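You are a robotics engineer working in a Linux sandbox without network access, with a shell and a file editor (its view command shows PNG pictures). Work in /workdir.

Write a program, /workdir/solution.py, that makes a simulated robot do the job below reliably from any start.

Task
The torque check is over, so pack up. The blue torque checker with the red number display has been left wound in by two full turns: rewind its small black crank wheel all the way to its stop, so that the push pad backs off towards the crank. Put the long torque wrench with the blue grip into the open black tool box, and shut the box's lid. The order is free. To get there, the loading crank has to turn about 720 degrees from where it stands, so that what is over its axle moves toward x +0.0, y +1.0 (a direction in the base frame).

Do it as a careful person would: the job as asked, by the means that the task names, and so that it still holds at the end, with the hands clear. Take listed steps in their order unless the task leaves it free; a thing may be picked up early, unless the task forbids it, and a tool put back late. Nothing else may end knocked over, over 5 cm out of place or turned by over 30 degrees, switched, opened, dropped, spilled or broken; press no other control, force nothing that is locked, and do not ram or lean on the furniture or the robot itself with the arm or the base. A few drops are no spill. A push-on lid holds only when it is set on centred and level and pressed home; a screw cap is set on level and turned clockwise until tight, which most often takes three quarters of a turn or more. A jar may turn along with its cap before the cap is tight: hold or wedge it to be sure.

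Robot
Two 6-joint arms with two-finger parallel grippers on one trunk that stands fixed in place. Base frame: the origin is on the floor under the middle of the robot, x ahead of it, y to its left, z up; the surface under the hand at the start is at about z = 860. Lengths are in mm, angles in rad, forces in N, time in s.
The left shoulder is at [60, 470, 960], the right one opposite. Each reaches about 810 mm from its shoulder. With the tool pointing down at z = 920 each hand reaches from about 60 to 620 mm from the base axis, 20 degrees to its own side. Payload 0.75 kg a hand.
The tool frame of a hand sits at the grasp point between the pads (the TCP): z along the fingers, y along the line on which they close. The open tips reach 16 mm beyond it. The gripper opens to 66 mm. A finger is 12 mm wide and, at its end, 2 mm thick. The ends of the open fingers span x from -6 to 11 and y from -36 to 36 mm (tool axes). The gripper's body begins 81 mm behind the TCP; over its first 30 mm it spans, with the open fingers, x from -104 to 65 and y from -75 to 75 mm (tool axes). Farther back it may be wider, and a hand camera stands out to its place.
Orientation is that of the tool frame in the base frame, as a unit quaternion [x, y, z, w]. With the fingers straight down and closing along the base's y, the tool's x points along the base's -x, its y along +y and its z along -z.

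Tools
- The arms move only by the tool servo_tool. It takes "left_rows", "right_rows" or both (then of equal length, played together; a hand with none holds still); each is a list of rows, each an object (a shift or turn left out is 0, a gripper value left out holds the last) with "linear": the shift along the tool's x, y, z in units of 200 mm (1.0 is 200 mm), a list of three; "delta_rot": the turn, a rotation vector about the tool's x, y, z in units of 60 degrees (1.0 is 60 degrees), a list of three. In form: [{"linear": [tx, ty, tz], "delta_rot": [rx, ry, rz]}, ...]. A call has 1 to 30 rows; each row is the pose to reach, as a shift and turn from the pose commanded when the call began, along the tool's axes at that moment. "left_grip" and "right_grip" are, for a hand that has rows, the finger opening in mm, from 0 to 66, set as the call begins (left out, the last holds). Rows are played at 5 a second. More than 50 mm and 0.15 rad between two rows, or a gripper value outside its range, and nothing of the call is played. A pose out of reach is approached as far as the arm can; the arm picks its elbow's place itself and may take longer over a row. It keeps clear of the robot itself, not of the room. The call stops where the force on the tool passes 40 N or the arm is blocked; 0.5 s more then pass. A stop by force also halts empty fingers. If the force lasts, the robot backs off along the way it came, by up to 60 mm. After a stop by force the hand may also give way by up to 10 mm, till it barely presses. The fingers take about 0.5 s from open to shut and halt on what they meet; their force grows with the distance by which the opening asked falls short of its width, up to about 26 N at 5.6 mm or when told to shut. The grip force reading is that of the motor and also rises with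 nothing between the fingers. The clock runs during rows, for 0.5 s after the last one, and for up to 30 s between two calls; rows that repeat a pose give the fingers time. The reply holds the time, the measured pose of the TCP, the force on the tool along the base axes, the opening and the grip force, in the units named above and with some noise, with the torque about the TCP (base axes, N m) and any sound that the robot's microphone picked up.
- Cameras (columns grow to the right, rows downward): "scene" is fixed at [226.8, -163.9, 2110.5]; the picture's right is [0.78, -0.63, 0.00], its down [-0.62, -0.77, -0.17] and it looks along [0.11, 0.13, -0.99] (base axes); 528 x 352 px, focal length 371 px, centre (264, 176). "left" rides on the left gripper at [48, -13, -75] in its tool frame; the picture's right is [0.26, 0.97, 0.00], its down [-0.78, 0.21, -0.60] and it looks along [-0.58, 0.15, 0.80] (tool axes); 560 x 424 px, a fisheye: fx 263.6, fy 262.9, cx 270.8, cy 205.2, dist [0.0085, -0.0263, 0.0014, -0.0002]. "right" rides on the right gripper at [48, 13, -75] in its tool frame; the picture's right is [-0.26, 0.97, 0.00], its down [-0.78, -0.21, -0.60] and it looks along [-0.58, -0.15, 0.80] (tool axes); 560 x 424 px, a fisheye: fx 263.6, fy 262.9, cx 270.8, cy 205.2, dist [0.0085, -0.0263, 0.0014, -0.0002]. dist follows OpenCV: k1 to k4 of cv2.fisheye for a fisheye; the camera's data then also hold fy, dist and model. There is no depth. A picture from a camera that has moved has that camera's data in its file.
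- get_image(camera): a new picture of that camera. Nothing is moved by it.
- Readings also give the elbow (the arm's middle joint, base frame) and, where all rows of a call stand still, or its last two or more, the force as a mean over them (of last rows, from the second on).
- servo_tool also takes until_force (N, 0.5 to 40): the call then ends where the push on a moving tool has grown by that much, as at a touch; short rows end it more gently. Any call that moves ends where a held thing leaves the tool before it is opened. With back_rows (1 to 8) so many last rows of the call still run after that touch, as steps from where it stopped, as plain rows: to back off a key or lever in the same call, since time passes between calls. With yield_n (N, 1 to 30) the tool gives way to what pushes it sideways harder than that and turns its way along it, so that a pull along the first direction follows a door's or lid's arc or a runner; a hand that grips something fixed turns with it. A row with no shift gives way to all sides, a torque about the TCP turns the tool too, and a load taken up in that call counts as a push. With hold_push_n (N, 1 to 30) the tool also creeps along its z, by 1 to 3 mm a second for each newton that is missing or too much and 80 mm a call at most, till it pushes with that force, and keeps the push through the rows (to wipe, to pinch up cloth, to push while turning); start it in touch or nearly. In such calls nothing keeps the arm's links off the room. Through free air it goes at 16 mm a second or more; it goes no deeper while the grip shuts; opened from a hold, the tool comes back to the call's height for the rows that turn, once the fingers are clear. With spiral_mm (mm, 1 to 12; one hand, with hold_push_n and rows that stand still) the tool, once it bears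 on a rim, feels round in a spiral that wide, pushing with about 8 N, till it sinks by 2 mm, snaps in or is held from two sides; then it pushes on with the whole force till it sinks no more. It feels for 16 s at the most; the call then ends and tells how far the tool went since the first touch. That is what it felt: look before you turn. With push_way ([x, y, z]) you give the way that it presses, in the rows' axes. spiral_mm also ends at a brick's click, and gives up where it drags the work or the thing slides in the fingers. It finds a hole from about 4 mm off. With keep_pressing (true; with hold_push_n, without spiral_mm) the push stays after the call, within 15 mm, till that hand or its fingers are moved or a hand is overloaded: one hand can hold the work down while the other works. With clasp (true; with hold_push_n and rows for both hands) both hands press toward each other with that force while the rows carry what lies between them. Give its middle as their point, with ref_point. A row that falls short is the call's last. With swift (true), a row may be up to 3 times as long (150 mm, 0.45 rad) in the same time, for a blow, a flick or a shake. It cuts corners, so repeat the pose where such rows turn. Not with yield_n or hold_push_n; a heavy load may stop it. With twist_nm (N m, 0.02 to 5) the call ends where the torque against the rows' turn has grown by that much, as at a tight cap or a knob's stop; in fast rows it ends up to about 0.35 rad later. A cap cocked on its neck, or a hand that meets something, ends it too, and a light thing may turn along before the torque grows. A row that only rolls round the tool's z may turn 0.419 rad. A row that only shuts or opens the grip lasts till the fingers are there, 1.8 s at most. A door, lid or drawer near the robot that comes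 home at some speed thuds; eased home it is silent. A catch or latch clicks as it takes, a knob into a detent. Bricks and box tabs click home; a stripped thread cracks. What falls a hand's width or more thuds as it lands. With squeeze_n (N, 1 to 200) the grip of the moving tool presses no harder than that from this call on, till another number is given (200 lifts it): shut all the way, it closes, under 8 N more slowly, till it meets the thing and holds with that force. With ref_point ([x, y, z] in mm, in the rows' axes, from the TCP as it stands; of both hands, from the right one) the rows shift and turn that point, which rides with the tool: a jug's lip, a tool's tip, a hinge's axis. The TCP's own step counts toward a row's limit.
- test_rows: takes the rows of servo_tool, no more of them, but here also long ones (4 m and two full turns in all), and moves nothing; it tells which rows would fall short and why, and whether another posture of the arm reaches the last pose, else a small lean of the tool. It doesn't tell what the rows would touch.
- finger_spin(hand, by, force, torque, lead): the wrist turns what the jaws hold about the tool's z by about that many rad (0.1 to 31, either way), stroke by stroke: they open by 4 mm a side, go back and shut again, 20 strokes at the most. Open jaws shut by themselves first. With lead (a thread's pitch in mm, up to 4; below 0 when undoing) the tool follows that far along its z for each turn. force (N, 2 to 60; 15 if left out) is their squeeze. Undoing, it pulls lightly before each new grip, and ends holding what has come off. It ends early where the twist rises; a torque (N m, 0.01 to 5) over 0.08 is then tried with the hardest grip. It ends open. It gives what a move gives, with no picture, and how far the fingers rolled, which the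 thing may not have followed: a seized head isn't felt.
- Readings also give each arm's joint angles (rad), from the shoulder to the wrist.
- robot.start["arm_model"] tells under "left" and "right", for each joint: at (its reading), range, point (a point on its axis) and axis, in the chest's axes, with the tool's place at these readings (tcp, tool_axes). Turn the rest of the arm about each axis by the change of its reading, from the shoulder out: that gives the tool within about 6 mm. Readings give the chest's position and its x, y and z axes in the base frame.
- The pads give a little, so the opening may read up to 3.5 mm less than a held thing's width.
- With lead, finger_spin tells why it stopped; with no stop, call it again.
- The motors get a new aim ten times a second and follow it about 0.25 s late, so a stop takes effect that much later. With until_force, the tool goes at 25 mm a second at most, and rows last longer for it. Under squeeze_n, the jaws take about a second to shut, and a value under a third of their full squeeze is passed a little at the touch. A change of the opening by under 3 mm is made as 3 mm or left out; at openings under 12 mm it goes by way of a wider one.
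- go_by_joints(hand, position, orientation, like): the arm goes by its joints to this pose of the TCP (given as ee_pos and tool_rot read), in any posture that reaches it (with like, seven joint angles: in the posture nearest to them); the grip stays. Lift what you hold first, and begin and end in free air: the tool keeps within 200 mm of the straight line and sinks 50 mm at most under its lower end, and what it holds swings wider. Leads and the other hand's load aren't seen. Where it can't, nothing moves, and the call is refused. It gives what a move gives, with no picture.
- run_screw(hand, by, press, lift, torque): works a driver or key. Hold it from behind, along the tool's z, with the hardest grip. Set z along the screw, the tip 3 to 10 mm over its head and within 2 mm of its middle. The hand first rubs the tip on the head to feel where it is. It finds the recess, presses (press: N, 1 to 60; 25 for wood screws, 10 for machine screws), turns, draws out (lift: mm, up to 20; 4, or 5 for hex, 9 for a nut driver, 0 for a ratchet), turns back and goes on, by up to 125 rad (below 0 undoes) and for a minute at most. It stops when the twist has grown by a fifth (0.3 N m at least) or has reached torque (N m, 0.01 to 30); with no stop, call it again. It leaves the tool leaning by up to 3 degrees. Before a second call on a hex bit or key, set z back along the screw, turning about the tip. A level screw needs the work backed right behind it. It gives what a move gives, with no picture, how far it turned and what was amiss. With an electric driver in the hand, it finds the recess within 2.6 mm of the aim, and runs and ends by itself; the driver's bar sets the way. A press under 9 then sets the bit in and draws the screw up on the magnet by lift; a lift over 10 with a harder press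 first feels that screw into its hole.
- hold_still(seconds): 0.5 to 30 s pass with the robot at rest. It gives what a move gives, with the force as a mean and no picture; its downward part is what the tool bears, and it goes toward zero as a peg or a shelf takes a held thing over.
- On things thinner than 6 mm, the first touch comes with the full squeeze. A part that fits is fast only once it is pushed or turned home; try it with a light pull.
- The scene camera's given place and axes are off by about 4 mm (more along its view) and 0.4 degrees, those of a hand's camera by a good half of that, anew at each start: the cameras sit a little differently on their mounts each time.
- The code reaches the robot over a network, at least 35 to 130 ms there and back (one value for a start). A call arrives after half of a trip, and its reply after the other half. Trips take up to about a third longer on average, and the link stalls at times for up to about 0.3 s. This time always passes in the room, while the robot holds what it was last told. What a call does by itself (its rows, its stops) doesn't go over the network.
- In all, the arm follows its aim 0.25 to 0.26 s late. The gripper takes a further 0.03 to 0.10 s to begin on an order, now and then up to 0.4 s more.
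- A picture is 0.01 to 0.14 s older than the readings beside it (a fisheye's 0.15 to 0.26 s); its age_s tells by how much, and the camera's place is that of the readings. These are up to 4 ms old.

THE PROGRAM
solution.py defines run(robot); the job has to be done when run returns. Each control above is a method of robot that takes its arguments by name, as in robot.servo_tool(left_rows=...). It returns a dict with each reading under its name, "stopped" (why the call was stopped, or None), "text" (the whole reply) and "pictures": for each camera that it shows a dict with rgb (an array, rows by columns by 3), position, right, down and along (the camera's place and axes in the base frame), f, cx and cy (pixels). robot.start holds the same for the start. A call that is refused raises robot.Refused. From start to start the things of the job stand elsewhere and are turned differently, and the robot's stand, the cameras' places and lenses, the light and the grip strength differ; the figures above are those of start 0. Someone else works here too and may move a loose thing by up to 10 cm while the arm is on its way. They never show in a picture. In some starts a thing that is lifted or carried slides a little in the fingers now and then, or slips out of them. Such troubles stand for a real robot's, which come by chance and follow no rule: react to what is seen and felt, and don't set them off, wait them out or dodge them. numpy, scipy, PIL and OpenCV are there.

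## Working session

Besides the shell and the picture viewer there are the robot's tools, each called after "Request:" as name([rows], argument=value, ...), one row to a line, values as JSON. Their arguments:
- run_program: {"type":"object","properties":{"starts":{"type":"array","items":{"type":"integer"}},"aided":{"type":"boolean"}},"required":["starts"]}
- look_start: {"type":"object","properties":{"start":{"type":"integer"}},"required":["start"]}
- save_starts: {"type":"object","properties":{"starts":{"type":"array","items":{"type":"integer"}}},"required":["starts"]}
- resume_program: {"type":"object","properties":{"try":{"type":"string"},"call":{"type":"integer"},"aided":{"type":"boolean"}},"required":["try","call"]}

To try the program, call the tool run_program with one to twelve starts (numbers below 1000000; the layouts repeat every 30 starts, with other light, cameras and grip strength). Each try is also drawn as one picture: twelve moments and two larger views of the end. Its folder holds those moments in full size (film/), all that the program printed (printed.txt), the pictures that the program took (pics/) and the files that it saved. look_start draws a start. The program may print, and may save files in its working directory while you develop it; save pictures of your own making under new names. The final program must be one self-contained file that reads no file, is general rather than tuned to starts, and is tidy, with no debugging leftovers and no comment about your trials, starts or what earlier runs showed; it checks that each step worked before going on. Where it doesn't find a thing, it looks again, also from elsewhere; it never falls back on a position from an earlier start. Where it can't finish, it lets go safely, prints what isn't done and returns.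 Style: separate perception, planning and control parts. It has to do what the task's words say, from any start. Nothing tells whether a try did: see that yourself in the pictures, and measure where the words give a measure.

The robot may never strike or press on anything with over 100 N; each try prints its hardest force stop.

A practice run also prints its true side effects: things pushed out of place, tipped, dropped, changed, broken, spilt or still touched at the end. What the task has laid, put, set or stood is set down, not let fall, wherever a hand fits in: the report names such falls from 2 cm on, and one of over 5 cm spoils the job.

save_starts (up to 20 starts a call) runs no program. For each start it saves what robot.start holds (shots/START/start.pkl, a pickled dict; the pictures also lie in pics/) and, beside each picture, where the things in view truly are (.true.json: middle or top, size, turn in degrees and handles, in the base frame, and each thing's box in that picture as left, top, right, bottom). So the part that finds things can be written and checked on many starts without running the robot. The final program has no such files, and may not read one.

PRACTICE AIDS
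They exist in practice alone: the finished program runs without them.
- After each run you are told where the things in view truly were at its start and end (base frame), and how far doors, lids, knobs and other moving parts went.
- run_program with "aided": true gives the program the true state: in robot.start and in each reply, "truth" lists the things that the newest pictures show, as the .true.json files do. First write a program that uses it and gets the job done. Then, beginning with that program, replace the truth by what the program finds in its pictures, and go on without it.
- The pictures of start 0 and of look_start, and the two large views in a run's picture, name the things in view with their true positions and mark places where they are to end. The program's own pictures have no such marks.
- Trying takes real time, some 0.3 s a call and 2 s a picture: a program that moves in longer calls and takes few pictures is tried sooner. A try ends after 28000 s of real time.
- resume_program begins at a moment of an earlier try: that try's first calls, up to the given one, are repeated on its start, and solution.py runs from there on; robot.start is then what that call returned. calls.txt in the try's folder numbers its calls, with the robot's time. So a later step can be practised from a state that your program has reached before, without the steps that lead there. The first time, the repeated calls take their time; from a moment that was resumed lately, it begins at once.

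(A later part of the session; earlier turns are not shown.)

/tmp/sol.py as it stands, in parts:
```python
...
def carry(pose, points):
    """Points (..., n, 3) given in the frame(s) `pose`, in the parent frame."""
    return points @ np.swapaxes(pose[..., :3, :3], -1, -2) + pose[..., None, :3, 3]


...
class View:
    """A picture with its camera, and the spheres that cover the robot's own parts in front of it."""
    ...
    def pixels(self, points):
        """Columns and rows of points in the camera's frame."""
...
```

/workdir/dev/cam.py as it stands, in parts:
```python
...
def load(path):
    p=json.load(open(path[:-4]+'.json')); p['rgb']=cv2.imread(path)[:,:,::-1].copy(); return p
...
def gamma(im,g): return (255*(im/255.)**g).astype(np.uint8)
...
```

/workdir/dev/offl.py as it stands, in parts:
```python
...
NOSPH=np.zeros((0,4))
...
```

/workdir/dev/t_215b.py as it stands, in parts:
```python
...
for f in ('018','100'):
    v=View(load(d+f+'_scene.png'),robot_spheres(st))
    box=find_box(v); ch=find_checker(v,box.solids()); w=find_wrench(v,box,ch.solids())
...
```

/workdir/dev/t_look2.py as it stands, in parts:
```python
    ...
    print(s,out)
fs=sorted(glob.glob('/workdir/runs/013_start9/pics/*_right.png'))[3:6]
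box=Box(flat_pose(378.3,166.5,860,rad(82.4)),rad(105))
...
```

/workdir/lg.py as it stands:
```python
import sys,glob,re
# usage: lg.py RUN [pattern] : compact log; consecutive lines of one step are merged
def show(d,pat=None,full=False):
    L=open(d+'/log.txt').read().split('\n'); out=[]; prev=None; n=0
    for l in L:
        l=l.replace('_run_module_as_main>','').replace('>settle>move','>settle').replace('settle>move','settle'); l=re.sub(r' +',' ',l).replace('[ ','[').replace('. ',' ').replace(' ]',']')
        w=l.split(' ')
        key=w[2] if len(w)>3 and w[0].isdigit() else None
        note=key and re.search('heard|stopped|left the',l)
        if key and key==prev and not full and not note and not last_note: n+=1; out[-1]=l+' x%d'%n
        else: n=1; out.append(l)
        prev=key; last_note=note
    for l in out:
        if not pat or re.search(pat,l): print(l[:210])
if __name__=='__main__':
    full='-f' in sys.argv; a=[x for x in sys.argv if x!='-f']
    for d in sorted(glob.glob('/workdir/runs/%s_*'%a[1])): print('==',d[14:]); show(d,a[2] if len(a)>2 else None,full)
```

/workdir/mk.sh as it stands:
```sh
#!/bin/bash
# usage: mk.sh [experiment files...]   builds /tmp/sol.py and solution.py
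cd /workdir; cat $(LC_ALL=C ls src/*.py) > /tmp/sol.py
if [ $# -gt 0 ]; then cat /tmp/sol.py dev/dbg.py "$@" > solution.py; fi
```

Request:
run_program(starts=[20,21,22,23,24,25,26,27,28,29])

```text
start 20: the program ran to its end; ended at 485 s after 249 calls; force stops 0; side effects: none; picture: runs/062_start20/film.png
truly, at the start (base frame, mm): loading crank middle [458.0, 370.0, 919.0], turned to 720.0 degrees (shut 0.0, open 1080.0); torque wrench middle [419.0, -393.0, 873.0], turned -5.0 degrees; tool box middle [376.0, -67.0, 921.0], turned -94.0 degrees; tool box lid middle [550.0, -78.0, 1077.0], turned to 105.0 degrees (shut 0.0, open 105.0); tool battery middle [500.0, -515.0, 892.0], turned -90.0 degrees; torque checker push pad middle [574.0, 370.0, 919.0], slid to -0.0 (shut 0.0, open 26.0); red rag middle [403.0, -751.0, 861.0], its own corners [[274.0, -688.0, 861.0], [336.0, -875.0, 862.0], [525.0, -813.0, 861.0], [463.0, -626.0, 861.0]], 100% lying open
truly, at the end (base frame, mm): loading crank middle [458.0, 370.0, 919.0], turned to 0.0 degrees (shut 0.0, open 1080.0); torque wrench middle [376.0, -63.0, 877.0], turned 86.0 degrees; tool box middle [376.0, -67.0, 922.0], turned -94.0 degrees; tool box lid middle [375.0, -67.0, 1027.0], turned to -0.0 degrees (shut 0.0, open 105.0); tool battery middle [500.0, -515.0, 892.0], turned -90.0 degrees; torque checker screw nut middle [519.0, 370.0, 919.0], slid to 0.0 (shut -1.0, open 37.0); torque checker push pad middle [550.0, 370.0, 919.0], slid to -0.0 (shut 0.0, open 26.0); red rag middle [403.0, -751.0, 861.0], its own corners [[274.0, -688.0, 861.0], [336.0, -875.0, 862.0], [525.0, -813.0, 861.0], [463.0, -626.0, 861.0]], 100% lying open
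truly, parts that move: loading crank turns from 0 (shut) to 1080 (open) degrees: 720 at the start, -0 to 720 on the way, 0 at the end; tool box lid turns from 0 (shut) to 105 (open) degrees: 105 at the start, -0 to 105 on the way, -0 at the end; torque checker push pad slides from 0 (shut) to 26 (open) mm: -0 at the start, -0 to -0 on the way, -0 at the end; thirty millimetre black bolt drawer slides from 0 (shut) to 126 (open) mm: 0 at the start, 0 to 0 on the way, 0 at the end; twelve millimetre black bolt drawer slides from 0 (shut) to 126 (open) mm: 0 at the start, 0 to 0 on the way, 0 at the end; twelve millimetre brass bolt drawer slides from 0 (shut) to 126 (open) mm: 0 at the start, 0 to 0 on the way, 0 at the end; thirty-five millimetre black bolt drawer slides from 0 (shut) to 126 (open) mm: 0 at the start, 0 to 0 on the way, 0 at the end; sixteen millimetre black bolt drawer slides from 0 (shut) to 126 (open) mm: 0 at the start, 0 to 0 on the way, 0 at the end
Trouble: the wrench is not where it was
All done.

start 21: the program ran to its end; ended at 679 s after 329 calls; force stops 0; side effects: none; picture: runs/062_start21/film.png
truly, at the start (base frame, mm): loading crank middle [558.0, 420.0, 919.0], turned to 720.0 degrees (shut 0.0, open 1080.0); torque wrench middle [522.0, -365.0, 873.0], turned 7.0 degrees; tool box middle [456.0, -23.0, 921.0], turned 76.0 degrees; tool box lid middle [287.0, 20.0, 1077.0], turned to 105.0 degrees (shut 0.0, open 105.0); tool battery middle [600.0, -482.0, 892.0], turned -90.0 degrees; red rag middle [503.0, -701.0, 861.0], its own corners [[374.0, -638.0, 861.0], [436.0, -825.0, 862.0], [625.0, -763.0, 861.0], [563.0, -576.0, 861.0]], 100% lying open; torque checker push pad middle [674.0, 420.0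, 919.0], slid to -0.0 (shut 0.0, open 26.0)
truly, at the end (base frame, mm): loading crank middle [558.0, 420.0, 919.0], turned to -0.0 degrees (shut 0.0, open 1080.0); torque wrench middle [460.0, -24.0, 877.0], turned 70.0 degrees; tool box middle [456.0, -23.0, 922.0], turned 76.0 degrees; tool box lid middle [457.0, -23.0, 1027.0], turned to -0.0 degrees (shut 0.0, open 105.0); torque checker screw nut middle [618.0, 420.0, 919.0], slid to -0.0 (shut -1.0, open 37.0); tool battery middle [600.0, -482.0, 892.0], turned -90.0 degrees; torque checker push pad middle [650.0, 420.0, 919.0], slid to -0.0 (shut 0.0, open 26.0); red rag middle [503.0, -701.0, 861.0], its own corners [[374.0, -638.0, 861.0], [436.0, -825.0, 862.0], [625.0, -763.0, 861.0], [563.0, -576.0, 861.0]], 100% lying open
truly, parts that move: loading crank turns from 0 (shut) to 1080 (open) degrees: 720 at the start, -0 to 720 on the way, -0 at the end; tool box lid turns from 0 (shut) to 105 (open) degrees: 105 at the start, -0 to 105 on the way, -0 at the end; torque checker push pad slides from 0 (shut) to 26 (open) mm: -0 at the start, -0 to -0 on the way, -0 at the end; thirty millimetre black bolt drawer slides from 0 (shut) to 126 (open) mm: 0 at the start, 0 to 0 on the way, 0 at the end; twelve millimetre black bolt drawer slides from 0 (shut) to 126 (open) mm: 0 at the start, 0 to 0 on the way, 0 at the end; thirty-five millimetre black bolt drawer slides from 0 (shut) to 126 (open) mm: 0 at the start, 0 to 0 on the way, 0 at the end; battery charger power switch turns from 0 (shut) to 90 (open) degrees: 0 at the start, 0 to 0 on the way, 0 at the end; sixteen millimetre black bolt drawer slides from 0 (shut) to 126 (open) mm: 0 at the start, 0 to 0 on the way, 0 at the end
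Trouble: the wrench is not where it was
Trouble: the right arm was stopped: stopped in row 6 (right hand): the held thing left the tool; the commanded pose is now the measured one
All done.

start 22: the program ran to its end; ended at 442 s after 224 calls; force stops 0; side effects: none; picture: runs/062_start22/film.png
truly, at the start (base frame, mm): loading crank middle [458.0, 370.0, 919.0], turned to 720.0 degrees (shut 0.0, open 1080.0); torque wrench middle [430.0, -445.0, 873.0], turned -7.0 degrees; tool box middle [434.0, -210.0, 921.0], turned -8.0 degrees; tool box lid middle [459.0, -37.0, 1077.0], turned to 105.0 degrees (shut 0.0, open 105.0); tool battery middle [500.0, -534.0, 892.0], turned -90.0 degrees; torque checker push pad middle [574.0, 370.0, 919.0], slid to -0.0 (shut 0.0, open 26.0); red rag middle [403.0, -751.0, 861.0], its own corners [[274.0, -688.0, 861.0], [336.0, -875.0, 862.0], [525.0, -813.0, 861.0], [463.0, -626.0, 861.0]], 100% lying open
truly, at the end (base frame, mm): loading crank middle [458.0, 370.0, 919.0], turned to 0.0 degrees (shut 0.0, open 1080.0); tool box middle [434.0, -210.0, 922.0], turned -8.0 degrees; tool box lid middle [434.0, -211.0, 1027.0], turned to -0.0 degrees (shut 0.0, open 105.0); torque checker screw nut middle [519.0, 370.0, 919.0], slid to 0.0 (shut -1.0, open 37.0); tool battery middle [500.0, -534.0, 892.0], turned -90.0 degrees; torque checker push pad middle [550.0, 370.0, 919.0], slid to -0.0 (shut 0.0, open 26.0); red rag middle [403.0, -751.0, 861.0], its own corners [[274.0, -688.0, 861.0], [336.0, -875.0, 862.0], [525.0, -813.0, 861.0], [463.0, -626.0, 861.0]], 100% lying open
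truly, parts that move: loading crank turns from 0 (shut) to 1080 (open) degrees: 720 at the start, -0 to 720 on the way, 0 at the end; tool box lid turns from 0 (shut) to 105 (open) degrees: 105 at the start, -0 to 105 on the way, -0 at the end; torque checker push pad slides from 0 (shut) to 26 (open) mm: -0 at the start, -0 to -0 on the way, -0 at the end; thirty-five millimetre black bolt drawer slides from 0 (shut) to 126 (open) mm: 0 at the start, 0 to 0 on the way, 0 at the end; thirty millimetre black bolt drawer slides from 0 (shut) to 126 (open) mm: 0 at the start, 0 to 0 on the way, 0 at the end; sixteen millimetre black bolt drawer slides from 0 (shut) to 126 (open) mm: 0 at the start, 0 to 0 on the way, 0 at the end; twelve millimetre black bolt drawer slides from 0 (shut) to 126 (open) mm: 0 at the start, 0 to 0 on the way, 0 at the end; sixteen millimetre brass bolt drawer slides from 0 (shut) to 126 (open) mm: 0 at the start, 0 to 0 on the way, 0 at the end
Trouble: the wrench is not where it was
All done.

start 23: the program ran to its end; ended at 494 s after 244 calls; force stops 0; side effects: none; picture: runs/062_start23/film.png
truly, at the start (base frame, mm): loading crank middle [508.0, 320.0, 919.0], turned to 720.0 degrees (shut 0.0, open 1080.0); torque wrench middle [520.0, -283.0, 873.0], turned -164.0 degrees; tool box middle [412.0, 61.0, 921.0], turned -86.0 degrees; tool box lid middle [586.0, 73.0, 1077.0], turned to 105.0 degrees (shut 0.0, open 105.0); tool battery middle [550.0, -392.0, 892.0], turned -90.0 degrees; torque checker push pad middle [624.0, 320.0, 919.0], slid to -0.0 (shut 0.0, open 26.0)
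truly, at the end (base frame, mm): loading crank middle [508.0, 320.0, 919.0], turned to -0.0 degrees (shut 0.0, open 1080.0); tool box middle [412.0, 61.0, 922.0], turned -86.0 degrees; tool box lid middle [411.0, 61.0, 1027.0], turned to -0.0 degrees (shut 0.0, open 105.0); tool battery middle [550.0, -392.0, 892.0], turned -90.0 degrees; torque checker screw nut middle [568.0, 320.0, 919.0], slid to -0.0 (shut -1.0, open 37.0); torque checker push pad middle [600.0, 320.0, 919.0], slid to -0.0 (shut 0.0, open 26.0)
truly, parts that move: loading crank turns from 0 (shut) to 1080 (open) degrees: 720 at the start, -0 to 720 on the way, -0 at the end; tool box lid turns from 0 (shut) to 105 (open) degrees: 105 at the start, -0 to 105 on the way, -0 at the end; torque checker push pad slides from 0 (shut) to 26 (open) mm: -0 at the start, -0 to -0 on the way, -0 at the end; thirty millimetre black bolt drawer slides from 0 (shut) to 126 (open) mm: 0 at the start, 0 to 0 on the way, 0 at the end; twelve millimetre black bolt drawer slides from 0 (shut) to 126 (open) mm: 0 at the start, 0 to 0 on the way, 0 at the end; twelve millimetre brass bolt drawer slides from 0 (shut) to 126 (open) mm: 0 at the start, 0 to 0 on the way, 0 at the end; thirty millimetre stainless bolt drawer slides from 0 (shut) to 126 (open) mm: 0 at the start, 0 to 0 on the way, 0 at the end; thirty-five millimetre black bolt drawer slides from 0 (shut) to 126 (open) mm: 0 at the start, 0 to 0 on the way, 0 at the end
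All done.

start 24: the program ran to its end; ended at 439 s after 222 calls; force stops 0; side effects: none; picture: runs/062_start24/film.png
truly, at the start (base frame, mm): loading crank middle [458.0, 370.0, 919.0], turned to 720.0 degrees (shut 0.0, open 1080.0); torque wrench middle [457.0, -380.0, 873.0], turned -173.0 degrees; tool box middle [381.0, -106.0, 921.0], turned -80.0 degrees; tool box lid middle [553.0, -74.0, 1077.0], turned to 105.0 degrees (shut 0.0, open 105.0); tool battery middle [500.0, -524.0, 892.0], turned -90.0 degrees; torque checker push pad middle [574.0, 370.0, 919.0], slid to -0.0 (shut 0.0, open 26.0); red rag middle [403.0, -751.0, 861.0], its own corners [[274.0, -688.0, 861.0], [336.0, -875.0, 862.0], [525.0, -813.0, 861.0], [463.0, -626.0, 861.0]], 100% lying open
truly, at the end (base frame, mm): loading crank middle [458.0, 370.0, 919.0], turned to -0.0 degrees (shut 0.0, open 1080.0); torque wrench middle [388.0, -109.0, 877.0], turned -76.0 degrees; tool box middle [381.0, -106.0, 922.0], turned -80.0 degrees; tool box lid middle [380.0, -106.0, 1027.0], turned to -0.0 degrees (shut 0.0, open 105.0); tool battery middle [500.0, -524.0, 892.0], turned -90.0 degrees; torque checker screw nut middle [518.0, 370.0, 919.0], slid to -0.0 (shut -1.0, open 37.0); torque checker push pad middle [550.0, 370.0, 919.0], slid to -0.0 (shut 0.0, open 26.0); red rag middle [403.0, -751.0, 861.0], its own corners [[274.0, -688.0, 861.0], [336.0, -875.0, 862.0], [525.0, -813.0, 861.0], [463.0, -626.0, 861.0]], 100% lying open
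truly, parts that move: loading crank turns from 0 (shut) to 1080 (open) degrees: 720 at the start, -0 to 720 on the way, -0 at the end; tool box lid turns from 0 (shut) to 105 (open) degrees: 105 at the start, -0 to 105 on the way, -0 at the end; torque checker push pad slides from 0 (shut) to 26 (open) mm: -0 at the start, -0 to -0 on the way, -0 at the end; thirty millimetre black bolt drawer slides from 0 (shut) to 126 (open) mm: 0 at the start, 0 to 0 on the way, 0 at the end; twelve millimetre black bolt drawer slides from 0 (shut) to 126 (open) mm: 0 at the start, 0 to 0 on the way, 0 at the end; twelve millimetre brass bolt drawer slides from 0 (shut) to 126 (open) mm: 0 at the start, 0 to 0 on the way, 0 at the end; thirty-five millimetre black bolt drawer slides from 0 (shut) to 126 (open) mm: 0 at the start, 0 to 0 on the way, 0 at the end; sixteen millimetre black bolt drawer slides from 0 (shut) to 126 (open) mm: 0 at the start, 0 to 0 on the way, 0 at the end
All done.

start 25: the program ran to its end; ended at 518 s after 234 calls; force stops 0; side effects: none; picture: runs/062_start25/film.png
truly, at the start (base frame, mm): loading crank middle [558.0, 370.0, 919.0], turned to 720.0 degrees (shut 0.0, open 1080.0); torque wrench middle [529.0, -237.0, 873.0], turned 2.0 degrees; tool box middle [479.0, 72.0, 921.0], turned 64.0 degrees; tool box lid middle [322.0, 148.0, 1077.0], turned to 105.0 degrees (shut 0.0, open 105.0); tool battery middle [600.0, -363.0, 892.0], turned -90.0 degrees
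truly, at the end (base frame, mm): loading crank middle [558.0, 370.0, 919.0], turned to -0.0 degrees (shut 0.0, open 1080.0); tool box middle [479.0, 72.0, 922.0], turned 64.0 degrees; tool box lid middle [480.0, 72.0, 1027.0], turned to -0.0 degrees (shut 0.0, open 105.0); torque checker screw nut middle [618.0, 370.0, 919.0], slid to -0.0 (shut -1.0, open 37.0); tool battery middle [600.0, -363.0, 892.0], turned -90.0 degrees; torque checker push pad middle [650.0, 370.0, 919.0], slid to -0.0 (shut 0.0, open 26.0)
truly, parts that move: loading crank turns from 0 (shut) to 1080 (open) degrees: 720 at the start, -0 to 720 on the way, -0 at the end; tool box lid turns from 0 (shut) to 105 (open) degrees: 105 at the start, -0 to 105 on the way, -0 at the end; battery charger power switch turns from 0 (shut) to 90 (open) degrees: 0 at the start, 0 to 0 on the way, 0 at the end; thirty millimetre black bolt drawer slides from 0 (shut) to 126 (open) mm: 0 at the start, 0 to 0 on the way, 0 at the end; twelve millimetre black bolt drawer slides from 0 (shut) to 126 (open) mm: 0 at the start, 0 to 0 on the way, 0 at the end; twelve millimetre brass bolt drawer slides from 0 (shut) to 126 (open) mm: 0 at the start, 0 to 0 on the way, 0 at the end; thirty millimetre stainless bolt drawer slides from 0 (shut) to 126 (open) mm: 0 at the start, 0 to 0 on the way, 0 at the end; sixteen millimetre brass bolt drawer slides from 0 (shut) to 126 (open) mm: 0 at the start, 0 to 0 on the way, 0 at the end
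All done.

start 26: the program ran to its end; ended at 530 s after 260 calls; force stops 0; side effects: none; picture: runs/062_start26/film.png
truly, at the start (base frame, mm): loading crank middle [508.0, 420.0, 919.0], turned to 720.0 degrees (shut 0.0, open 1080.0); torque wrench middle [501.0, -219.0, 873.0], turned -5.0 degrees; tool box middle [428.0, 85.0, 921.0], turned -113.0 degrees; tool box lid middle [589.0, 17.0, 1077.0], turned to 105.0 degrees (shut 0.0, open 105.0); tool battery middle [550.0, -322.0, 892.0], turned -90.0 degrees; torque checker push pad middle [624.0, 420.0, 919.0], slid to -0.0 (shut 0.0, open 26.0); red rag middle [453.0, -701.0, 861.0], its own corners [[324.0, -638.0, 861.0], [386.0, -825.0, 862.0], [575.0, -763.0, 861.0], [513.0, -576.0, 861.0]], 100% lying open
truly, at the end (base frame, mm): loading crank middle [508.0, 420.0, 919.0], turned to -0.0 degrees (shut 0.0, open 1080.0); tool box middle [428.0, 85.0, 922.0], turned -113.0 degrees; tool box lid middle [427.0, 85.0, 1027.0], turned to -0.0 degrees (shut 0.0, open 105.0); torque checker screw nut middle [568.0, 420.0, 919.0], slid to -0.0 (shut -1.0, open 37.0); torque checker push pad middle [600.0, 420.0, 919.0], slid to -0.0 (shut 0.0, open 26.0); tool battery middle [549.0, -326.0, 892.0], turned -94.0 degrees; red rag middle [453.0, -701.0, 861.0], its own corners [[324.0, -638.0, 861.0], [386.0, -825.0, 862.0], [575.0, -763.0, 861.0], [513.0, -576.0, 861.0]], 100% lying open
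truly, parts that move: loading crank turns from 0 (shut) to 1080 (open) degrees: 720 at the start, -0 to 720 on the way, -0 at the end; tool box lid turns from 0 (shut) to 105 (open) degrees: 105 at the start, -0 to 105 on the way, -0 at the end; torque checker push pad slides from 0 (shut) to 26 (open) mm: -0 at the start, -0 to -0 on the way, -0 at the end; thirty millimetre black bolt drawer slides from 0 (shut) to 126 (open) mm: 0 at the start, 0 to 0 on the way, 0 at the end; twelve millimetre brass bolt drawer slides from 0 (shut) to 126 (open) mm: 0 at the start, 0 to 0 on the way, 0 at the end; sixteen millimetre brass bolt drawer slides from 0 (shut) to 126 (open) mm: 0 at the start, 0 to 0 on the way, 0 at the end; twelve millimetre black bolt drawer slides from 0 (shut) to 126 (open) mm: 0 at the start, 0 to 0 on the way, 0 at the end; thirty-five millimetre black bolt drawer slides from 0 (shut) to 126 (open) mm: 0 at the start, 0 to 0 on the way, 0 at the end
All done.

start 27: the program ran to its end; ended at 544 s after 291 calls; force stops 0; side effects: none; picture: runs/062_start27/film.png
truly, at the start (base frame, mm): loading crank middle [458.0, 420.0, 919.0], turned to 720.0 degrees (shut 0.0, open 1080.0); torque wrench middle [324.0, -281.0, 873.0], turned -76.0 degrees; tool box middle [378.0, 147.0, 921.0], turned 87.0 degrees; tool box lid middle [204.0, 156.0, 1077.0], turned to 105.0 degrees (shut 0.0, open 105.0); tool battery middle [500.0, -319.0, 892.0], turned -90.0 degrees; torque checker push pad middle [574.0, 420.0, 919.0], slid to -0.0 (shut 0.0, open 26.0); red rag middle [403.0, -701.0, 861.0], its own corners [[274.0, -638.0, 861.0], [336.0, -825.0, 862.0], [525.0, -763.0, 861.0], [463.0, -576.0, 861.0]], 100%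 lying open
truly, at the end (base frame, mm): loading crank middle [458.0, 420.0, 919.0], turned to -0.0 degrees (shut 0.0, open 1080.0); tool box middle [378.0, 147.0, 922.0], turned 87.0 degrees; tool box lid middle [379.0, 147.0, 1027.0], turned to -0.0 degrees (shut 0.0, open 105.0); torque checker screw nut middle [518.0, 420.0, 919.0], slid to -0.0 (shut -1.0, open 37.0); torque checker push pad middle [550.0, 420.0, 919.0], slid to -0.0 (shut 0.0, open 26.0); tool battery middle [500.0, -319.0, 892.0], turned -90.0 degrees; red rag middle [403.0, -701.0, 861.0], its own corners [[274.0, -638.0, 861.0], [336.0, -825.0, 862.0], [525.0, -763.0, 861.0], [463.0, -576.0, 861.0]], 100% lying open
truly, parts that move: loading crank turns from 0 (shut) to 1080 (open) degrees: 720 at the start, -0 to 720 on the way, -0 at the end; tool box lid turns from 0 (shut) to 105 (open) degrees: 105 at the start, -0 to 105 on the way, -0 at the end; torque checker push pad slides from 0 (shut) to 26 (open) mm: -0 at the start, -0 to -0 on the way, -0 at the end; battery charger power switch turns from 0 (shut) to 90 (open) degrees: 0 at the start, 0 to 0 on the way, 0 at the end; torque checker screw nut slides from -1 (shut) to 37 (open) mm: 9.4 at the start, -0 to 9.4 on the way, -0 at the end
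Trouble: the right arm was stopped: stopped in row 5 (right hand): the held thing left the tool; the commanded pose is now the measured one
All done.

start 28: the program ran to its end; ended at 550 s after 259 calls; force stops 0; side effects: none; picture: runs/062_start28/film.png
truly, at the start (base frame, mm): loading crank middle [558.0, 270.0, 919.0], turned to 720.0 degrees (shut 0.0, open 1080.0); torque wrench middle [512.0, -362.0, 873.0], turned -8.0 degrees; tool box middle [454.0, 52.0, 921.0], turned -86.0 degrees; tool box lid middle [628.0, 65.0, 1077.0], turned to 105.0 degrees (shut 0.0, open 105.0); tool battery middle [600.0, -476.0, 892.0], turned -90.0 degrees
truly, at the end (base frame, mm): loading crank middle [558.0, 270.0, 919.0], turned to 0.0 degrees (shut 0.0, open 1080.0); tool box middle [459.0, 30.0, 922.0], turned -90.0 degrees; tool box lid middle [458.0, 30.0, 1027.0], turned to -0.0 degrees (shut 0.0, open 105.0); tool battery middle [600.0, -476.0, 892.0], turned -90.0 degrees; torque checker screw nut middle [619.0, 270.0, 919.0], slid to 0.0 (shut -1.0, open 37.0)
truly, parts that move: loading crank turns from 0 (shut) to 1080 (open) degrees: 720 at the start, -0 to 720 on the way, 0 at the end; tool box lid turns from 0 (shut) to 105 (open) degrees: 105 at the start, -0 to 105 on the way, -0 at the end; battery charger power switch turns from 0 (shut) to 90 (open) degrees: 0 at the start, 0 to 0 on the way, 0 at the end; thirty millimetre black bolt drawer slides from 0 (shut) to 126 (open) mm: 0 at the start, 0 to 0 on the way, 0 at the end; twelve millimetre black bolt drawer slides from 0 (shut) to 126 (open) mm: 0 at the start, 0 to 0 on the way, 0 at the end; twelve millimetre brass bolt drawer slides from 0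 (shut) to 126 (open) mm: 0 at the start, 0 to 0 on the way, 0 at the end; thirty millimetre stainless bolt drawer slides from 0 (shut) to 126 (open) mm: 0 at the start, 0 to 0 on the way, 0 at the end; sixteen millimetre brass bolt drawer slides from 0 (shut) to 126 (open) mm: 0 at the start, 0 to 0 on the way, 0 at the end
Trouble: the left arm is held back
All done.

start 29: the program ran to its end; ended at 622 s after 325 calls; force stops 0; side effects: none; picture: runs/062_start29/film.png
truly, at the start (base frame, mm): loading crank middle [458.0, 420.0, 919.0], turned to 720.0 degrees (shut 0.0, open 1080.0); torque wrench middle [390.0, -378.0, 873.0], turned -92.0 degrees; tool box middle [347.0, 127.0, 921.0], turned -98.0 degrees; tool box lid middle [520.0, 102.0, 1077.0], turned to 105.0 degrees (shut 0.0, open 105.0); tool battery middle [458.0, -400.0, 892.0], turned -90.0 degrees; torque checker push pad middle [574.0, 420.0, 919.0], slid to -0.0 (shut 0.0, open 26.0); red rag middle [403.0, -701.0, 861.0], its own corners [[274.0, -638.0, 861.0], [336.0, -825.0, 862.0], [525.0, -763.0, 861.0], [463.0, -576.0, 861.0]], 100% lying open
truly, at the end (base frame, mm): loading crank middle [458.0, 420.0, 919.0], turned to -0.0 degrees (shut 0.0, open 1080.0); tool box middle [347.0, 127.0, 922.0], turned -98.0 degrees; tool box lid middle [346.0, 127.0, 1027.0], turned to -0.0 degrees (shut 0.0, open 105.0); tool battery middle [458.0, -400.0, 892.0], turned -90.0 degrees; torque checker screw nut middle [518.0, 420.0, 919.0], slid to -0.0 (shut -1.0, open 37.0); torque checker push pad middle [550.0, 420.0, 919.0], slid to -0.0 (shut 0.0, open 26.0); red rag middle [403.0, -701.0, 861.0], its own corners [[274.0, -638.0, 861.0], [336.0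, -825.0, 862.0], [525.0, -763.0, 861.0], [463.0, -576.0, 861.0]], 100% lying open
truly, parts that move: loading crank turns from 0 (shut) to 1080 (open) degrees: 720 at the start, -0 to 720 on the way, -0 at the end; tool box lid turns from 0 (shut) to 105 (open) degrees: 105 at the start, -0 to 105 on the way, -0 at the end; torque checker push pad slides from 0 (shut) to 26 (open) mm: -0 at the start, -0 to -0 on the way, -0 at the end; battery charger power switch turns from 0 (shut) to 90 (open) degrees: 0 at the start, 0 to 0 on the way, 0 at the end; thirty millimetre black bolt drawer slides from 0 (shut) to 126 (open) mm: 0 at the start, 0 to 0 on the way, 0 at the end; twelve millimetre black bolt drawer slides from 0 (shut) to 126 (open) mm: 0 at the start, 0 to 0 on the way, 0 at the end; twelve millimetre brass bolt drawer slides from 0 (shut) to 126 (open) mm: 0 at the start, 0 to 0 on the way, 0 at the end; thirty millimetre stainless bolt drawer slides from 0 (shut) to 126 (open) mm: 0 at the start, 0 to 0 on the way, 0 at the end
Trouble: the wrench is not where it was
Trouble: the right arm was stopped: stopped in row 6 (right hand): the held thing left the tool; the commanded pose is now the measured one
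All done.
```

```bash
cd /workdir/dev && python - <<'E'
from offl import *
import glob,os
boxes={20:(376,-67),21:(456,-23),22:(434,-210),23:(412,61),24:(381,-106),25:(479,72),26:(428,85),27:(378,147),28:(454,52),29:(347,127)}
ims=[]
for s,b in boxes.items():
    d=f'/workdir/runs/062_start{s}/pics/'
    fs=sorted(glob.glob(d+'*.png'))
    lastright=max(i for i,f in enumerate(fs) if f.endswith('_right.png'))
    sc=[f for f in fs[lastright:] if f.endswith('_scene.png')]
    f=sc[2]
    v=View(load(f),NOSPH); c,r=v.pixels(carry(np.linalg.inv(v.pose),np.array([[*b,900.]])))
    k=1.5; im=cv2.warpAffine(cv2.imread(f),np.array([[k,0,130-k*c[0]],[0,k,140-k*r[0]]]),(260,280),flags=cv2.INTER_CUBIC)
    im=gamma(im,0.75); cv2.putText(im,f'{s} {os.path.basename(f)[:3]}',(4,18),0,0.6,(0,255,255),2); ims.append(im)
cv2.imwrite('/tmp/inbox.png',np.vstack([np.hstack(ims[:5]),np.hstack(ims[5:])]))
E
ls ../runs/062_start28/pics | grep png | tr '\n' ' '; awk '{printf "%s:%s%s ", $1,$2,substr($4,1,1)}' ../runs/062_start28/calls.txt | cut -d' ' -f70-175
```

```text
000_left.png 000_right.png 000_scene.png 001_scene.png 005_scene.png 008_scene.png 009_right.png 080_right.png 083_right.png 088_scene.png 106_scene.png 107_scene.png 112_scene.png 116_scene.png 120_scene.png 124_scene.png 133_scene.png 136_left.png 147_left.png 166_left.png 185_left.png 204_left.png 221_left.png 234_left.png 251_left.png 270_left.png 286_left.png 299_left.png 70:93.4s 71:99.0s 72:99.0g 73:108.4s 74:111.0s 75:112.0s 76:113.0s 77:113.7s 78:114.6s 79:115.4s 80:116.4s 81:118.0s 82:124.5s 83:127.1s 84:133.8s 85:137.9s 86:138.0g 87:143.8g 88:151.2s 89:158.1s 90:164.7s 91:164.7g 92:174.3s 93:177.9s 94:177.9g 95:187.1s 96:188.7s 97:188.8g 98:196.1s 99:201.7s 100:201.8g 101:206.7s 102:207.6s 103:208.4s 104:209.2s 105:210.0s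 106:212.8s 107:218.8s 108:218.9g 109:226.2s 110:229.8s 111:229.9g 112:235.6s 113:239.1s 114:241.1s 115:242.1s 116:243.8s 117:247.5s 118:249.3s 119:252.8s 120:252.8g 121:258.5s 122:261.7s 123:263.7s 124:264.6s 125:265.3s 126:266.6s 127:267.8s 128:269.0s 129:270.1s 130:271.3s 131:272.1s 132:273.9s 133:275.6s 134:279.3s 135:280.1s 136:281.0s 137:281.0g 138:286.6s 139:292.6s 140:295.8s 141:298.0s 142:299.6s 143:300.7s 144:301.9s 145:303.3s 146:304.5s 147:305.7s 148:306.9s 149:307.7s 150:309.3s 151:311.7s 152:313.2s 153:317.5s 154:317.6g 155:323.1s 156:329.2s 157:332.4s 158:334.8s 159:336.4s 160:337.5s 161:338.7s 162:340.3s 163:341.5s 164:342.6s 165:343.8s 166:344.6s 167:346.6s 168:348.9s 169:350.5s 170:355.0s 171:355.1g 172:360.9s 173:366.4s 174:369.8s 175:370.6s
```

View /tmp/inbox.png

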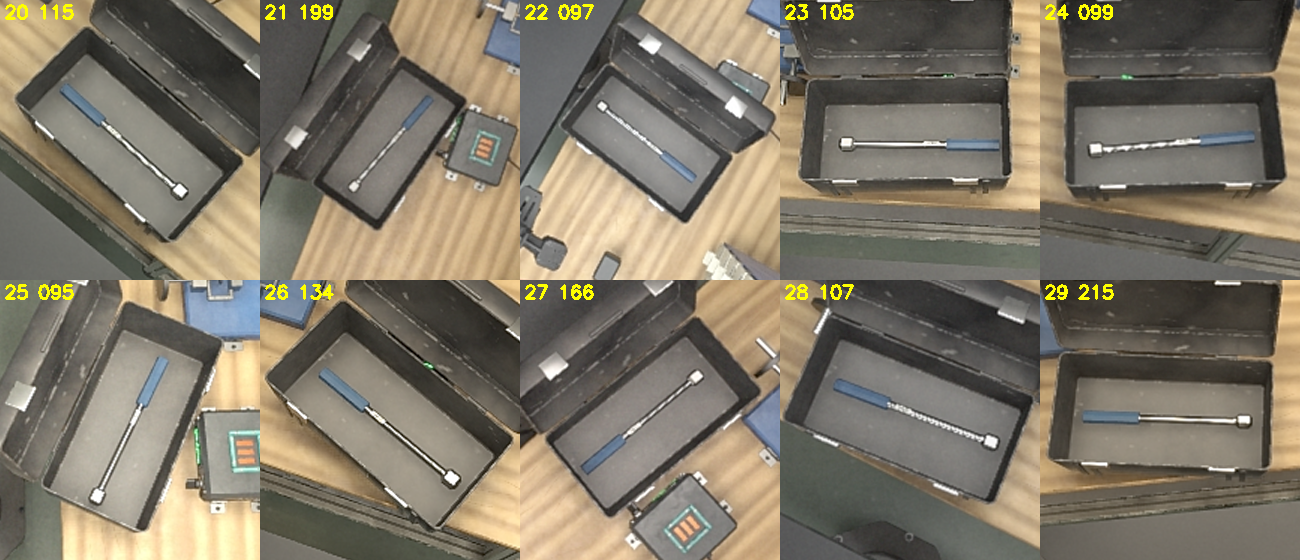

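View /workdir/runs/062_start28/film.png

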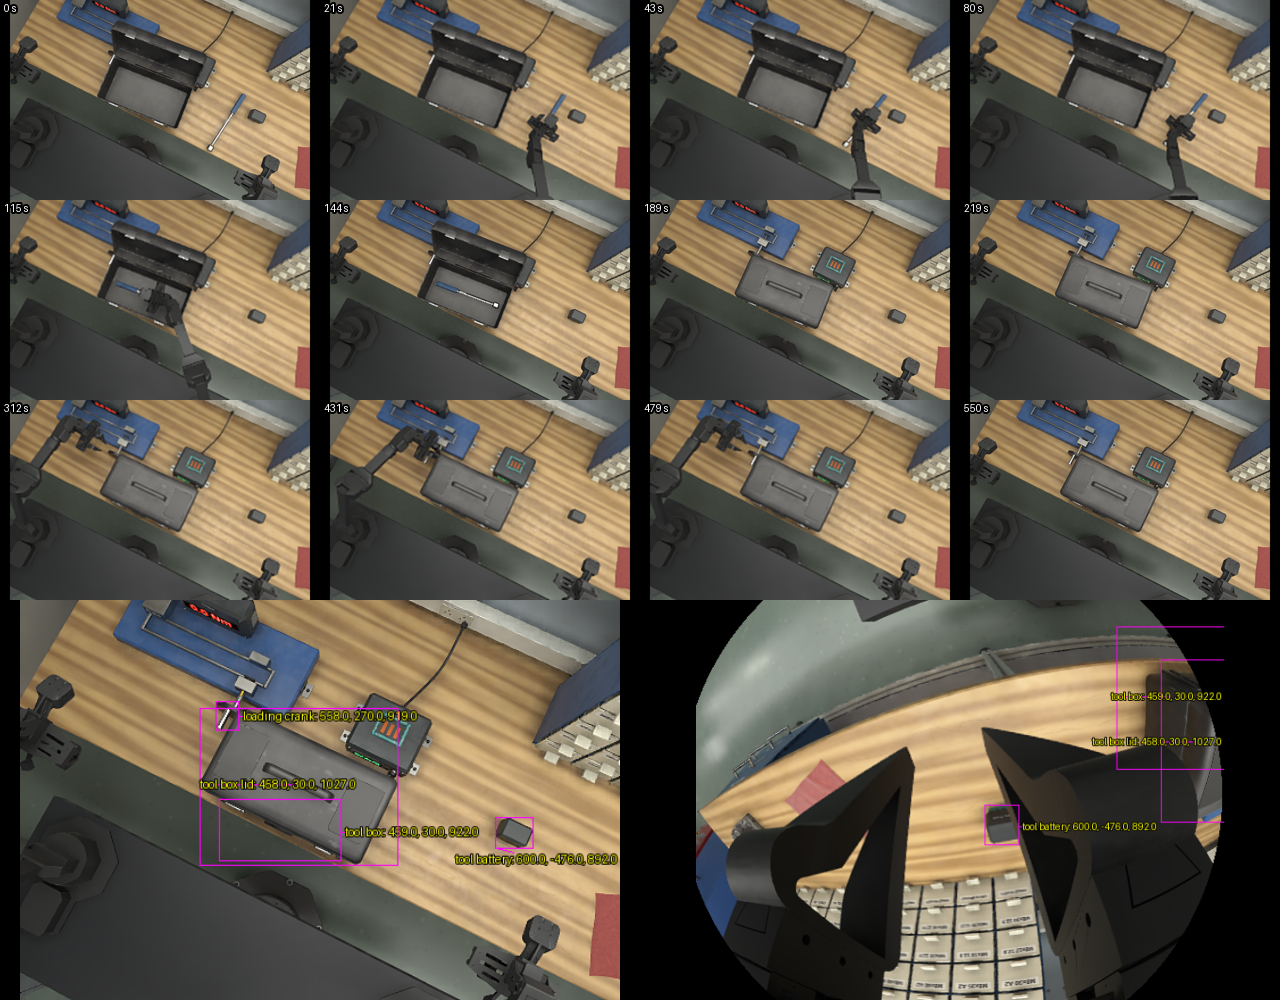

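```bash
cd /workdir && ./mk.sh dev/none.py; sed -n '/^def crank_lookout/,$p' src/e_plan_jobs.py
```

```text
def crank_lookout(checker, lean):
    """The tool pose from which the hand's camera sees the wheel's face with the peg."""
    attitude = turn(X, -lean) @ turn(Y, rad(-10)) @ POINTING_DOWN
    return checker.pose @ frame(Checker.peg(0, -43) - 90 * attitude[:, 2] * (0, 1, 1), attitude)


def crank_stroke(checker, lean, roll, peg):
    """Whether to pinch, and the tool's path, for the next part of a turn. The hand leans about the axle.

    The fingers push the peg while it is on their side of the wheel. Otherwise they pinch the wheel's rim.
    """
    peg = wrap(peg - lean + rad(155)) - rad(155)
    pinch = peg < rad(-50)
    if pinch:
        first, last, tips, tilt = max(rad(-60), peg + rad(65)), rad(60), (np.mean(Checker.WHEEL_SPAN), 0, -9), 0
    else:
        first, last, tips, tilt = peg - rad(20), rad(58), (-45, -17, -16), rad(-10)
    attitude = turn(Y, tilt) @ turn(Z, roll) @ POINTING_DOWN
    places = Checker.peg(np.arange(first, last, rad(2)), 0) + tips - TIP * attitude[:, 2]
    return pinch, checker.pose @ frame(rotation=turn(X, -lean)) @ frame(places, attitude)


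def plan_cranking(kins, checker, solids):
    """The rating, arm, and lean and roll of its hand, that leave the most room for the strokes."""
    plans, hand = [], hand_spheres(20, tips=True)
    for lean, roll in lattice(rad(np.arange(0, 56, 5)), rad([90, -90])):
        strokes = [crank_stroke(checker, lean, roll, lean + peg)[1][::8] for peg in rad([-45, 180])]
        poses = np.concatenate([*strokes, [crank_lookout(checker, lean)]])[:, None]
        for side, kin in kins.items():
            rating = room(kin, poses, hand, [solids[side] + checker.solids(with_crank=False)]).min()
            plans.append((rating - 20 * abs(lean - rad(30)) + np.sign(roll), side, (lean, roll)))
    return max(plans, key=lambda plan: plan[0])
```

Request:
run_program(starts=[58,88,118,148], aided=true)

```text
start 58: the program ran to its end; ended at 550 s after 249 calls; force stops 0; side effects: none; picture: runs/063_start58/film.png
truly, at the start (base frame, mm): loading crank middle [558.0, 270.0, 919.0], turned to 720.0 degrees (shut 0.0, open 1080.0); torque wrench middle [512.0, -362.0, 873.0], turned -8.0 degrees; tool box middle [454.0, 52.0, 921.0], turned -86.0 degrees; tool box lid middle [628.0, 65.0, 1077.0], turned to 105.0 degrees (shut 0.0, open 105.0); tool battery middle [600.0, -476.0, 892.0], turned -90.0 degrees
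truly, at the end (base frame, mm): loading crank middle [558.0, 270.0, 919.0], turned to -0.0 degrees (shut 0.0, open 1080.0); tool box middle [460.0, 30.0, 922.0], turned -90.0 degrees; tool box lid middle [459.0, 30.0, 1027.0], turned to -0.0 degrees (shut 0.0, open 105.0); tool battery middle [600.0, -476.0, 892.0], turned -90.0 degrees; torque checker screw nut middle [618.0, 270.0, 919.0], slid to -0.0 (shut -1.0, open 37.0)
truly, parts that move: loading crank turns from 0 (shut) to 1080 (open) degrees: 720 at the start, -0 to 720 on the way, -0 at the end; tool box lid turns from 0 (shut) to 105 (open) degrees: 105 at the start, -0 to 105 on the way, -0 at the end; battery charger power switch turns from 0 (shut) to 90 (open) degrees: 0 at the start, 0 to 0 on the way, 0 at the end; thirty millimetre black bolt drawer slides from 0 (shut) to 126 (open) mm: 0 at the start, 0 to 0 on the way, 0 at the end; twelve millimetre black bolt drawer slides from 0 (shut) to 126 (open) mm: 0 at the start, 0 to 0 on the way, 0 at the end; twelve millimetre brass bolt drawer slides from 0 (shut) to 126 (open) mm: 0 at the start, 0 to 0 on the way, 0 at the end; thirty millimetre stainless bolt drawer slides from 0 (shut) to 126 (open) mm: 0 at the start, 0 to 0 on the way, 0 at the end; sixteen millimetre brass bolt drawer slides from 0 (shut) to 126 (open) mm: 0 at the start, 0 to 0 on the way, 0 at the end
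Trouble: the left arm is held back
All done.

start 88: the program ran to its end; ended at 523 s after 241 calls; force stops 0; side effects: none; picture: runs/063_start88/film.png
truly, at the start (base frame, mm): loading crank middle [558.0, 270.0, 919.0], turned to 720.0 degrees (shut 0.0, open 1080.0); torque wrench middle [512.0, -362.0, 873.0], turned -8.0 degrees; tool box middle [454.0, 52.0, 921.0], turned -86.0 degrees; tool box lid middle [628.0, 65.0, 1077.0], turned to 105.0 degrees (shut 0.0, open 105.0); tool battery middle [600.0, -476.0, 892.0], turned -90.0 degrees
truly, at the end (base frame, mm): loading crank middle [558.0, 270.0, 919.0], turned to -0.0 degrees (shut 0.0, open 1080.0); tool box middle [459.0, 26.0, 922.0], turned -90.0 degrees; tool box lid middle [458.0, 26.0, 1027.0], turned to -0.0 degrees (shut 0.0, open 105.0); tool battery middle [600.0, -476.0, 892.0], turned -90.0 degrees
truly, parts that move: loading crank turns from 0 (shut) to 1080 (open) degrees: 720 at the start, -0 to 720 on the way, -0 at the end; tool box lid turns from 0 (shut) to 105 (open) degrees: 105 at the start, -0 to 105 on the way, -0 at the end; battery charger power switch turns from 0 (shut) to 90 (open) degrees: 0 at the start, 0 to 0 on the way, 0 at the end; thirty millimetre black bolt drawer slides from 0 (shut) to 126 (open) mm: 0 at the start, 0 to 0 on the way, 0 at the end; twelve millimetre black bolt drawer slides from 0 (shut) to 126 (open) mm: 0 at the start, 0 to 0 on the way, 0 at the end; twelve millimetre brass bolt drawer slides from 0 (shut) to 126 (open) mm: 0 at the start, 0 to 0 on the way, 0 at the end; thirty millimetre stainless bolt drawer slides from 0 (shut) to 126 (open) mm: 0 at the start, 0 to 0 on the way, 0 at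 the end; sixteen millimetre brass bolt drawer slides from 0 (shut) to 126 (open) mm: 0 at the start, 0 to 0 on the way, 0 at the end
Trouble: the wrench is not where it was
Trouble: the left arm is held back
All done.

start 118: the program ran to its end; ended at 541 s after 248 calls; force stops 0; side effects: none; picture: runs/063_start118/film.png
truly, at the start (base frame, mm): loading crank middle [558.0, 270.0, 919.0], turned to 720.0 degrees (shut 0.0, open 1080.0); torque wrench middle [512.0, -362.0, 873.0], turned -8.0 degrees; tool box middle [454.0, 52.0, 921.0], turned -86.0 degrees; tool box lid middle [628.0, 65.0, 1077.0], turned to 105.0 degrees (shut 0.0, open 105.0); tool battery middle [600.0, -476.0, 892.0], turned -90.0 degrees
truly, at the end (base frame, mm): loading crank middle [558.0, 270.0, 919.0], turned to 0.0 degrees (shut 0.0, open 1080.0); tool box middle [459.0, 29.0, 921.0], turned -89.0 degrees; tool box lid middle [458.0, 29.0, 1027.0], turned to -0.0 degrees (shut 0.0, open 105.0); tool battery middle [600.0, -476.0, 892.0], turned -90.0 degrees; torque checker screw nut middle [619.0, 270.0, 919.0], slid to 0.0 (shut -1.0, open 37.0)
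truly, parts that move: loading crank turns from 0 (shut) to 1080 (open) degrees: 720 at the start, -0 to 720 on the way, 0 at the end; tool box lid turns from 0 (shut) to 105 (open) degrees: 105 at the start, -0 to 105 on the way, -0 at the end; battery charger power switch turns from 0 (shut) to 90 (open) degrees: 0 at the start, 0 to 0 on the way, 0 at the end; thirty millimetre black bolt drawer slides from 0 (shut) to 126 (open) mm: 0 at the start, 0 to 0 on the way, 0 at the end; twelve millimetre black bolt drawer slides from 0 (shut) to 126 (open) mm: 0 at the start, 0 to 0 on the way, 0 at the end; twelve millimetre brass bolt drawer slides from 0 (shut) to 126 (open) mm: 0 at the start, 0 to 0 on the way, 0 at the end; thirty millimetre stainless bolt drawer slides from 0 (shut) to 126 (open) mm: 0 at the start, 0 to 0 on the way, 0 at the end; sixteen millimetre brass bolt drawer slides from 0 (shut) to 126 (open) mm: 0 at the start, 0 to 0 on the way, 0 at the end
Trouble: the left arm is held back
All done.

start 148: the program ran to its end; ended at 563 s after 259 calls; force stops 0; side effects: none; picture: runs/063_start148/film.png
truly, at the start (base frame, mm): loading crank middle [558.0, 270.0, 919.0], turned to 720.0 degrees (shut 0.0, open 1080.0); torque wrench middle [512.0, -362.0, 873.0], turned -8.0 degrees; tool box middle [454.0, 52.0, 921.0], turned -86.0 degrees; tool box lid middle [628.0, 65.0, 1077.0], turned to 105.0 degrees (shut 0.0, open 105.0); tool battery middle [600.0, -476.0, 892.0], turned -90.0 degrees
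truly, at the end (base frame, mm): loading crank middle [558.0, 270.0, 919.0], turned to 0.0 degrees (shut 0.0, open 1080.0); tool box middle [460.0, 18.0, 922.0], turned -91.0 degrees; tool box lid middle [459.0, 18.0, 1027.0], turned to -0.0 degrees (shut 0.0, open 105.0); tool battery middle [600.0, -476.0, 892.0], turned -90.0 degrees; torque checker screw nut middle [619.0, 270.0, 919.0], slid to 0.0 (shut -1.0, open 37.0)
truly, parts that move: loading crank turns from 0 (shut) to 1080 (open) degrees: 720 at the start, -0 to 720 on the way, 0 at the end; tool box lid turns from 0 (shut) to 105 (open) degrees: 105 at the start, -0 to 105 on the way, -0 at the end; battery charger power switch turns from 0 (shut) to 90 (open) degrees: 0 at the start, 0 to 0 on the way, 0 at the end; thirty millimetre black bolt drawer slides from 0 (shut) to 126 (open) mm: 0 at the start, 0 to 0 on the way, 0 at the end; twelve millimetre black bolt drawer slides from 0 (shut) to 126 (open) mm: 0 at the start, 0 to 0 on the way, 0 at the end; twelve millimetre brass bolt drawer slides from 0 (shut) to 126 (open) mm: 0 at the start, 0 to 0 on the way, 0 at the end; thirty millimetre stainless bolt drawer slides from 0 (shut) to 126 (open) mm: 0 at the start, 0 to 0 on the way, 0 at the end; thirty-five millimetre black bolt drawer slides from 0 (shut) to 126 (open) mm: 0 at the start, 0 to 0 on the way, 0 at the end
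Trouble: the wrench is not where it was
Trouble: the left arm is held back
All done.
```

```bash
cd /workdir && cp old/final_candidate.py solution.py && md5sum solution.py && python lg.py 063 "plan_crank|!!|stopped|==" | cut -c1-170
```

```text
18ed855f7de518f7a251e926b079c1c7  solution.py
== 063_start118
 # plan_cranking -11 left [30 90.]
!! Trouble: the left arm is held back
 # plan_cranking -11 left [30 90.]
!! All done.
== 063_start148
!! Trouble: the wrench is not where it was
 # plan_cranking -11 left [30 90.]
!! Trouble: the left arm is held back
 # plan_cranking -11 left [30 90.]
!! All done.
== 063_start58
 # plan_cranking -11 left [30 90.]
!! Trouble: the left arm is held back
 # plan_cranking -11 left [30 90.]
!! All done.
== 063_start88
!! Trouble: the wrench is not where it was
 # plan_cranking -11 left [30 90.]
!! Trouble: the left arm is held back
 # plan_cranking -11 left [30 90.]
!! All done.
```

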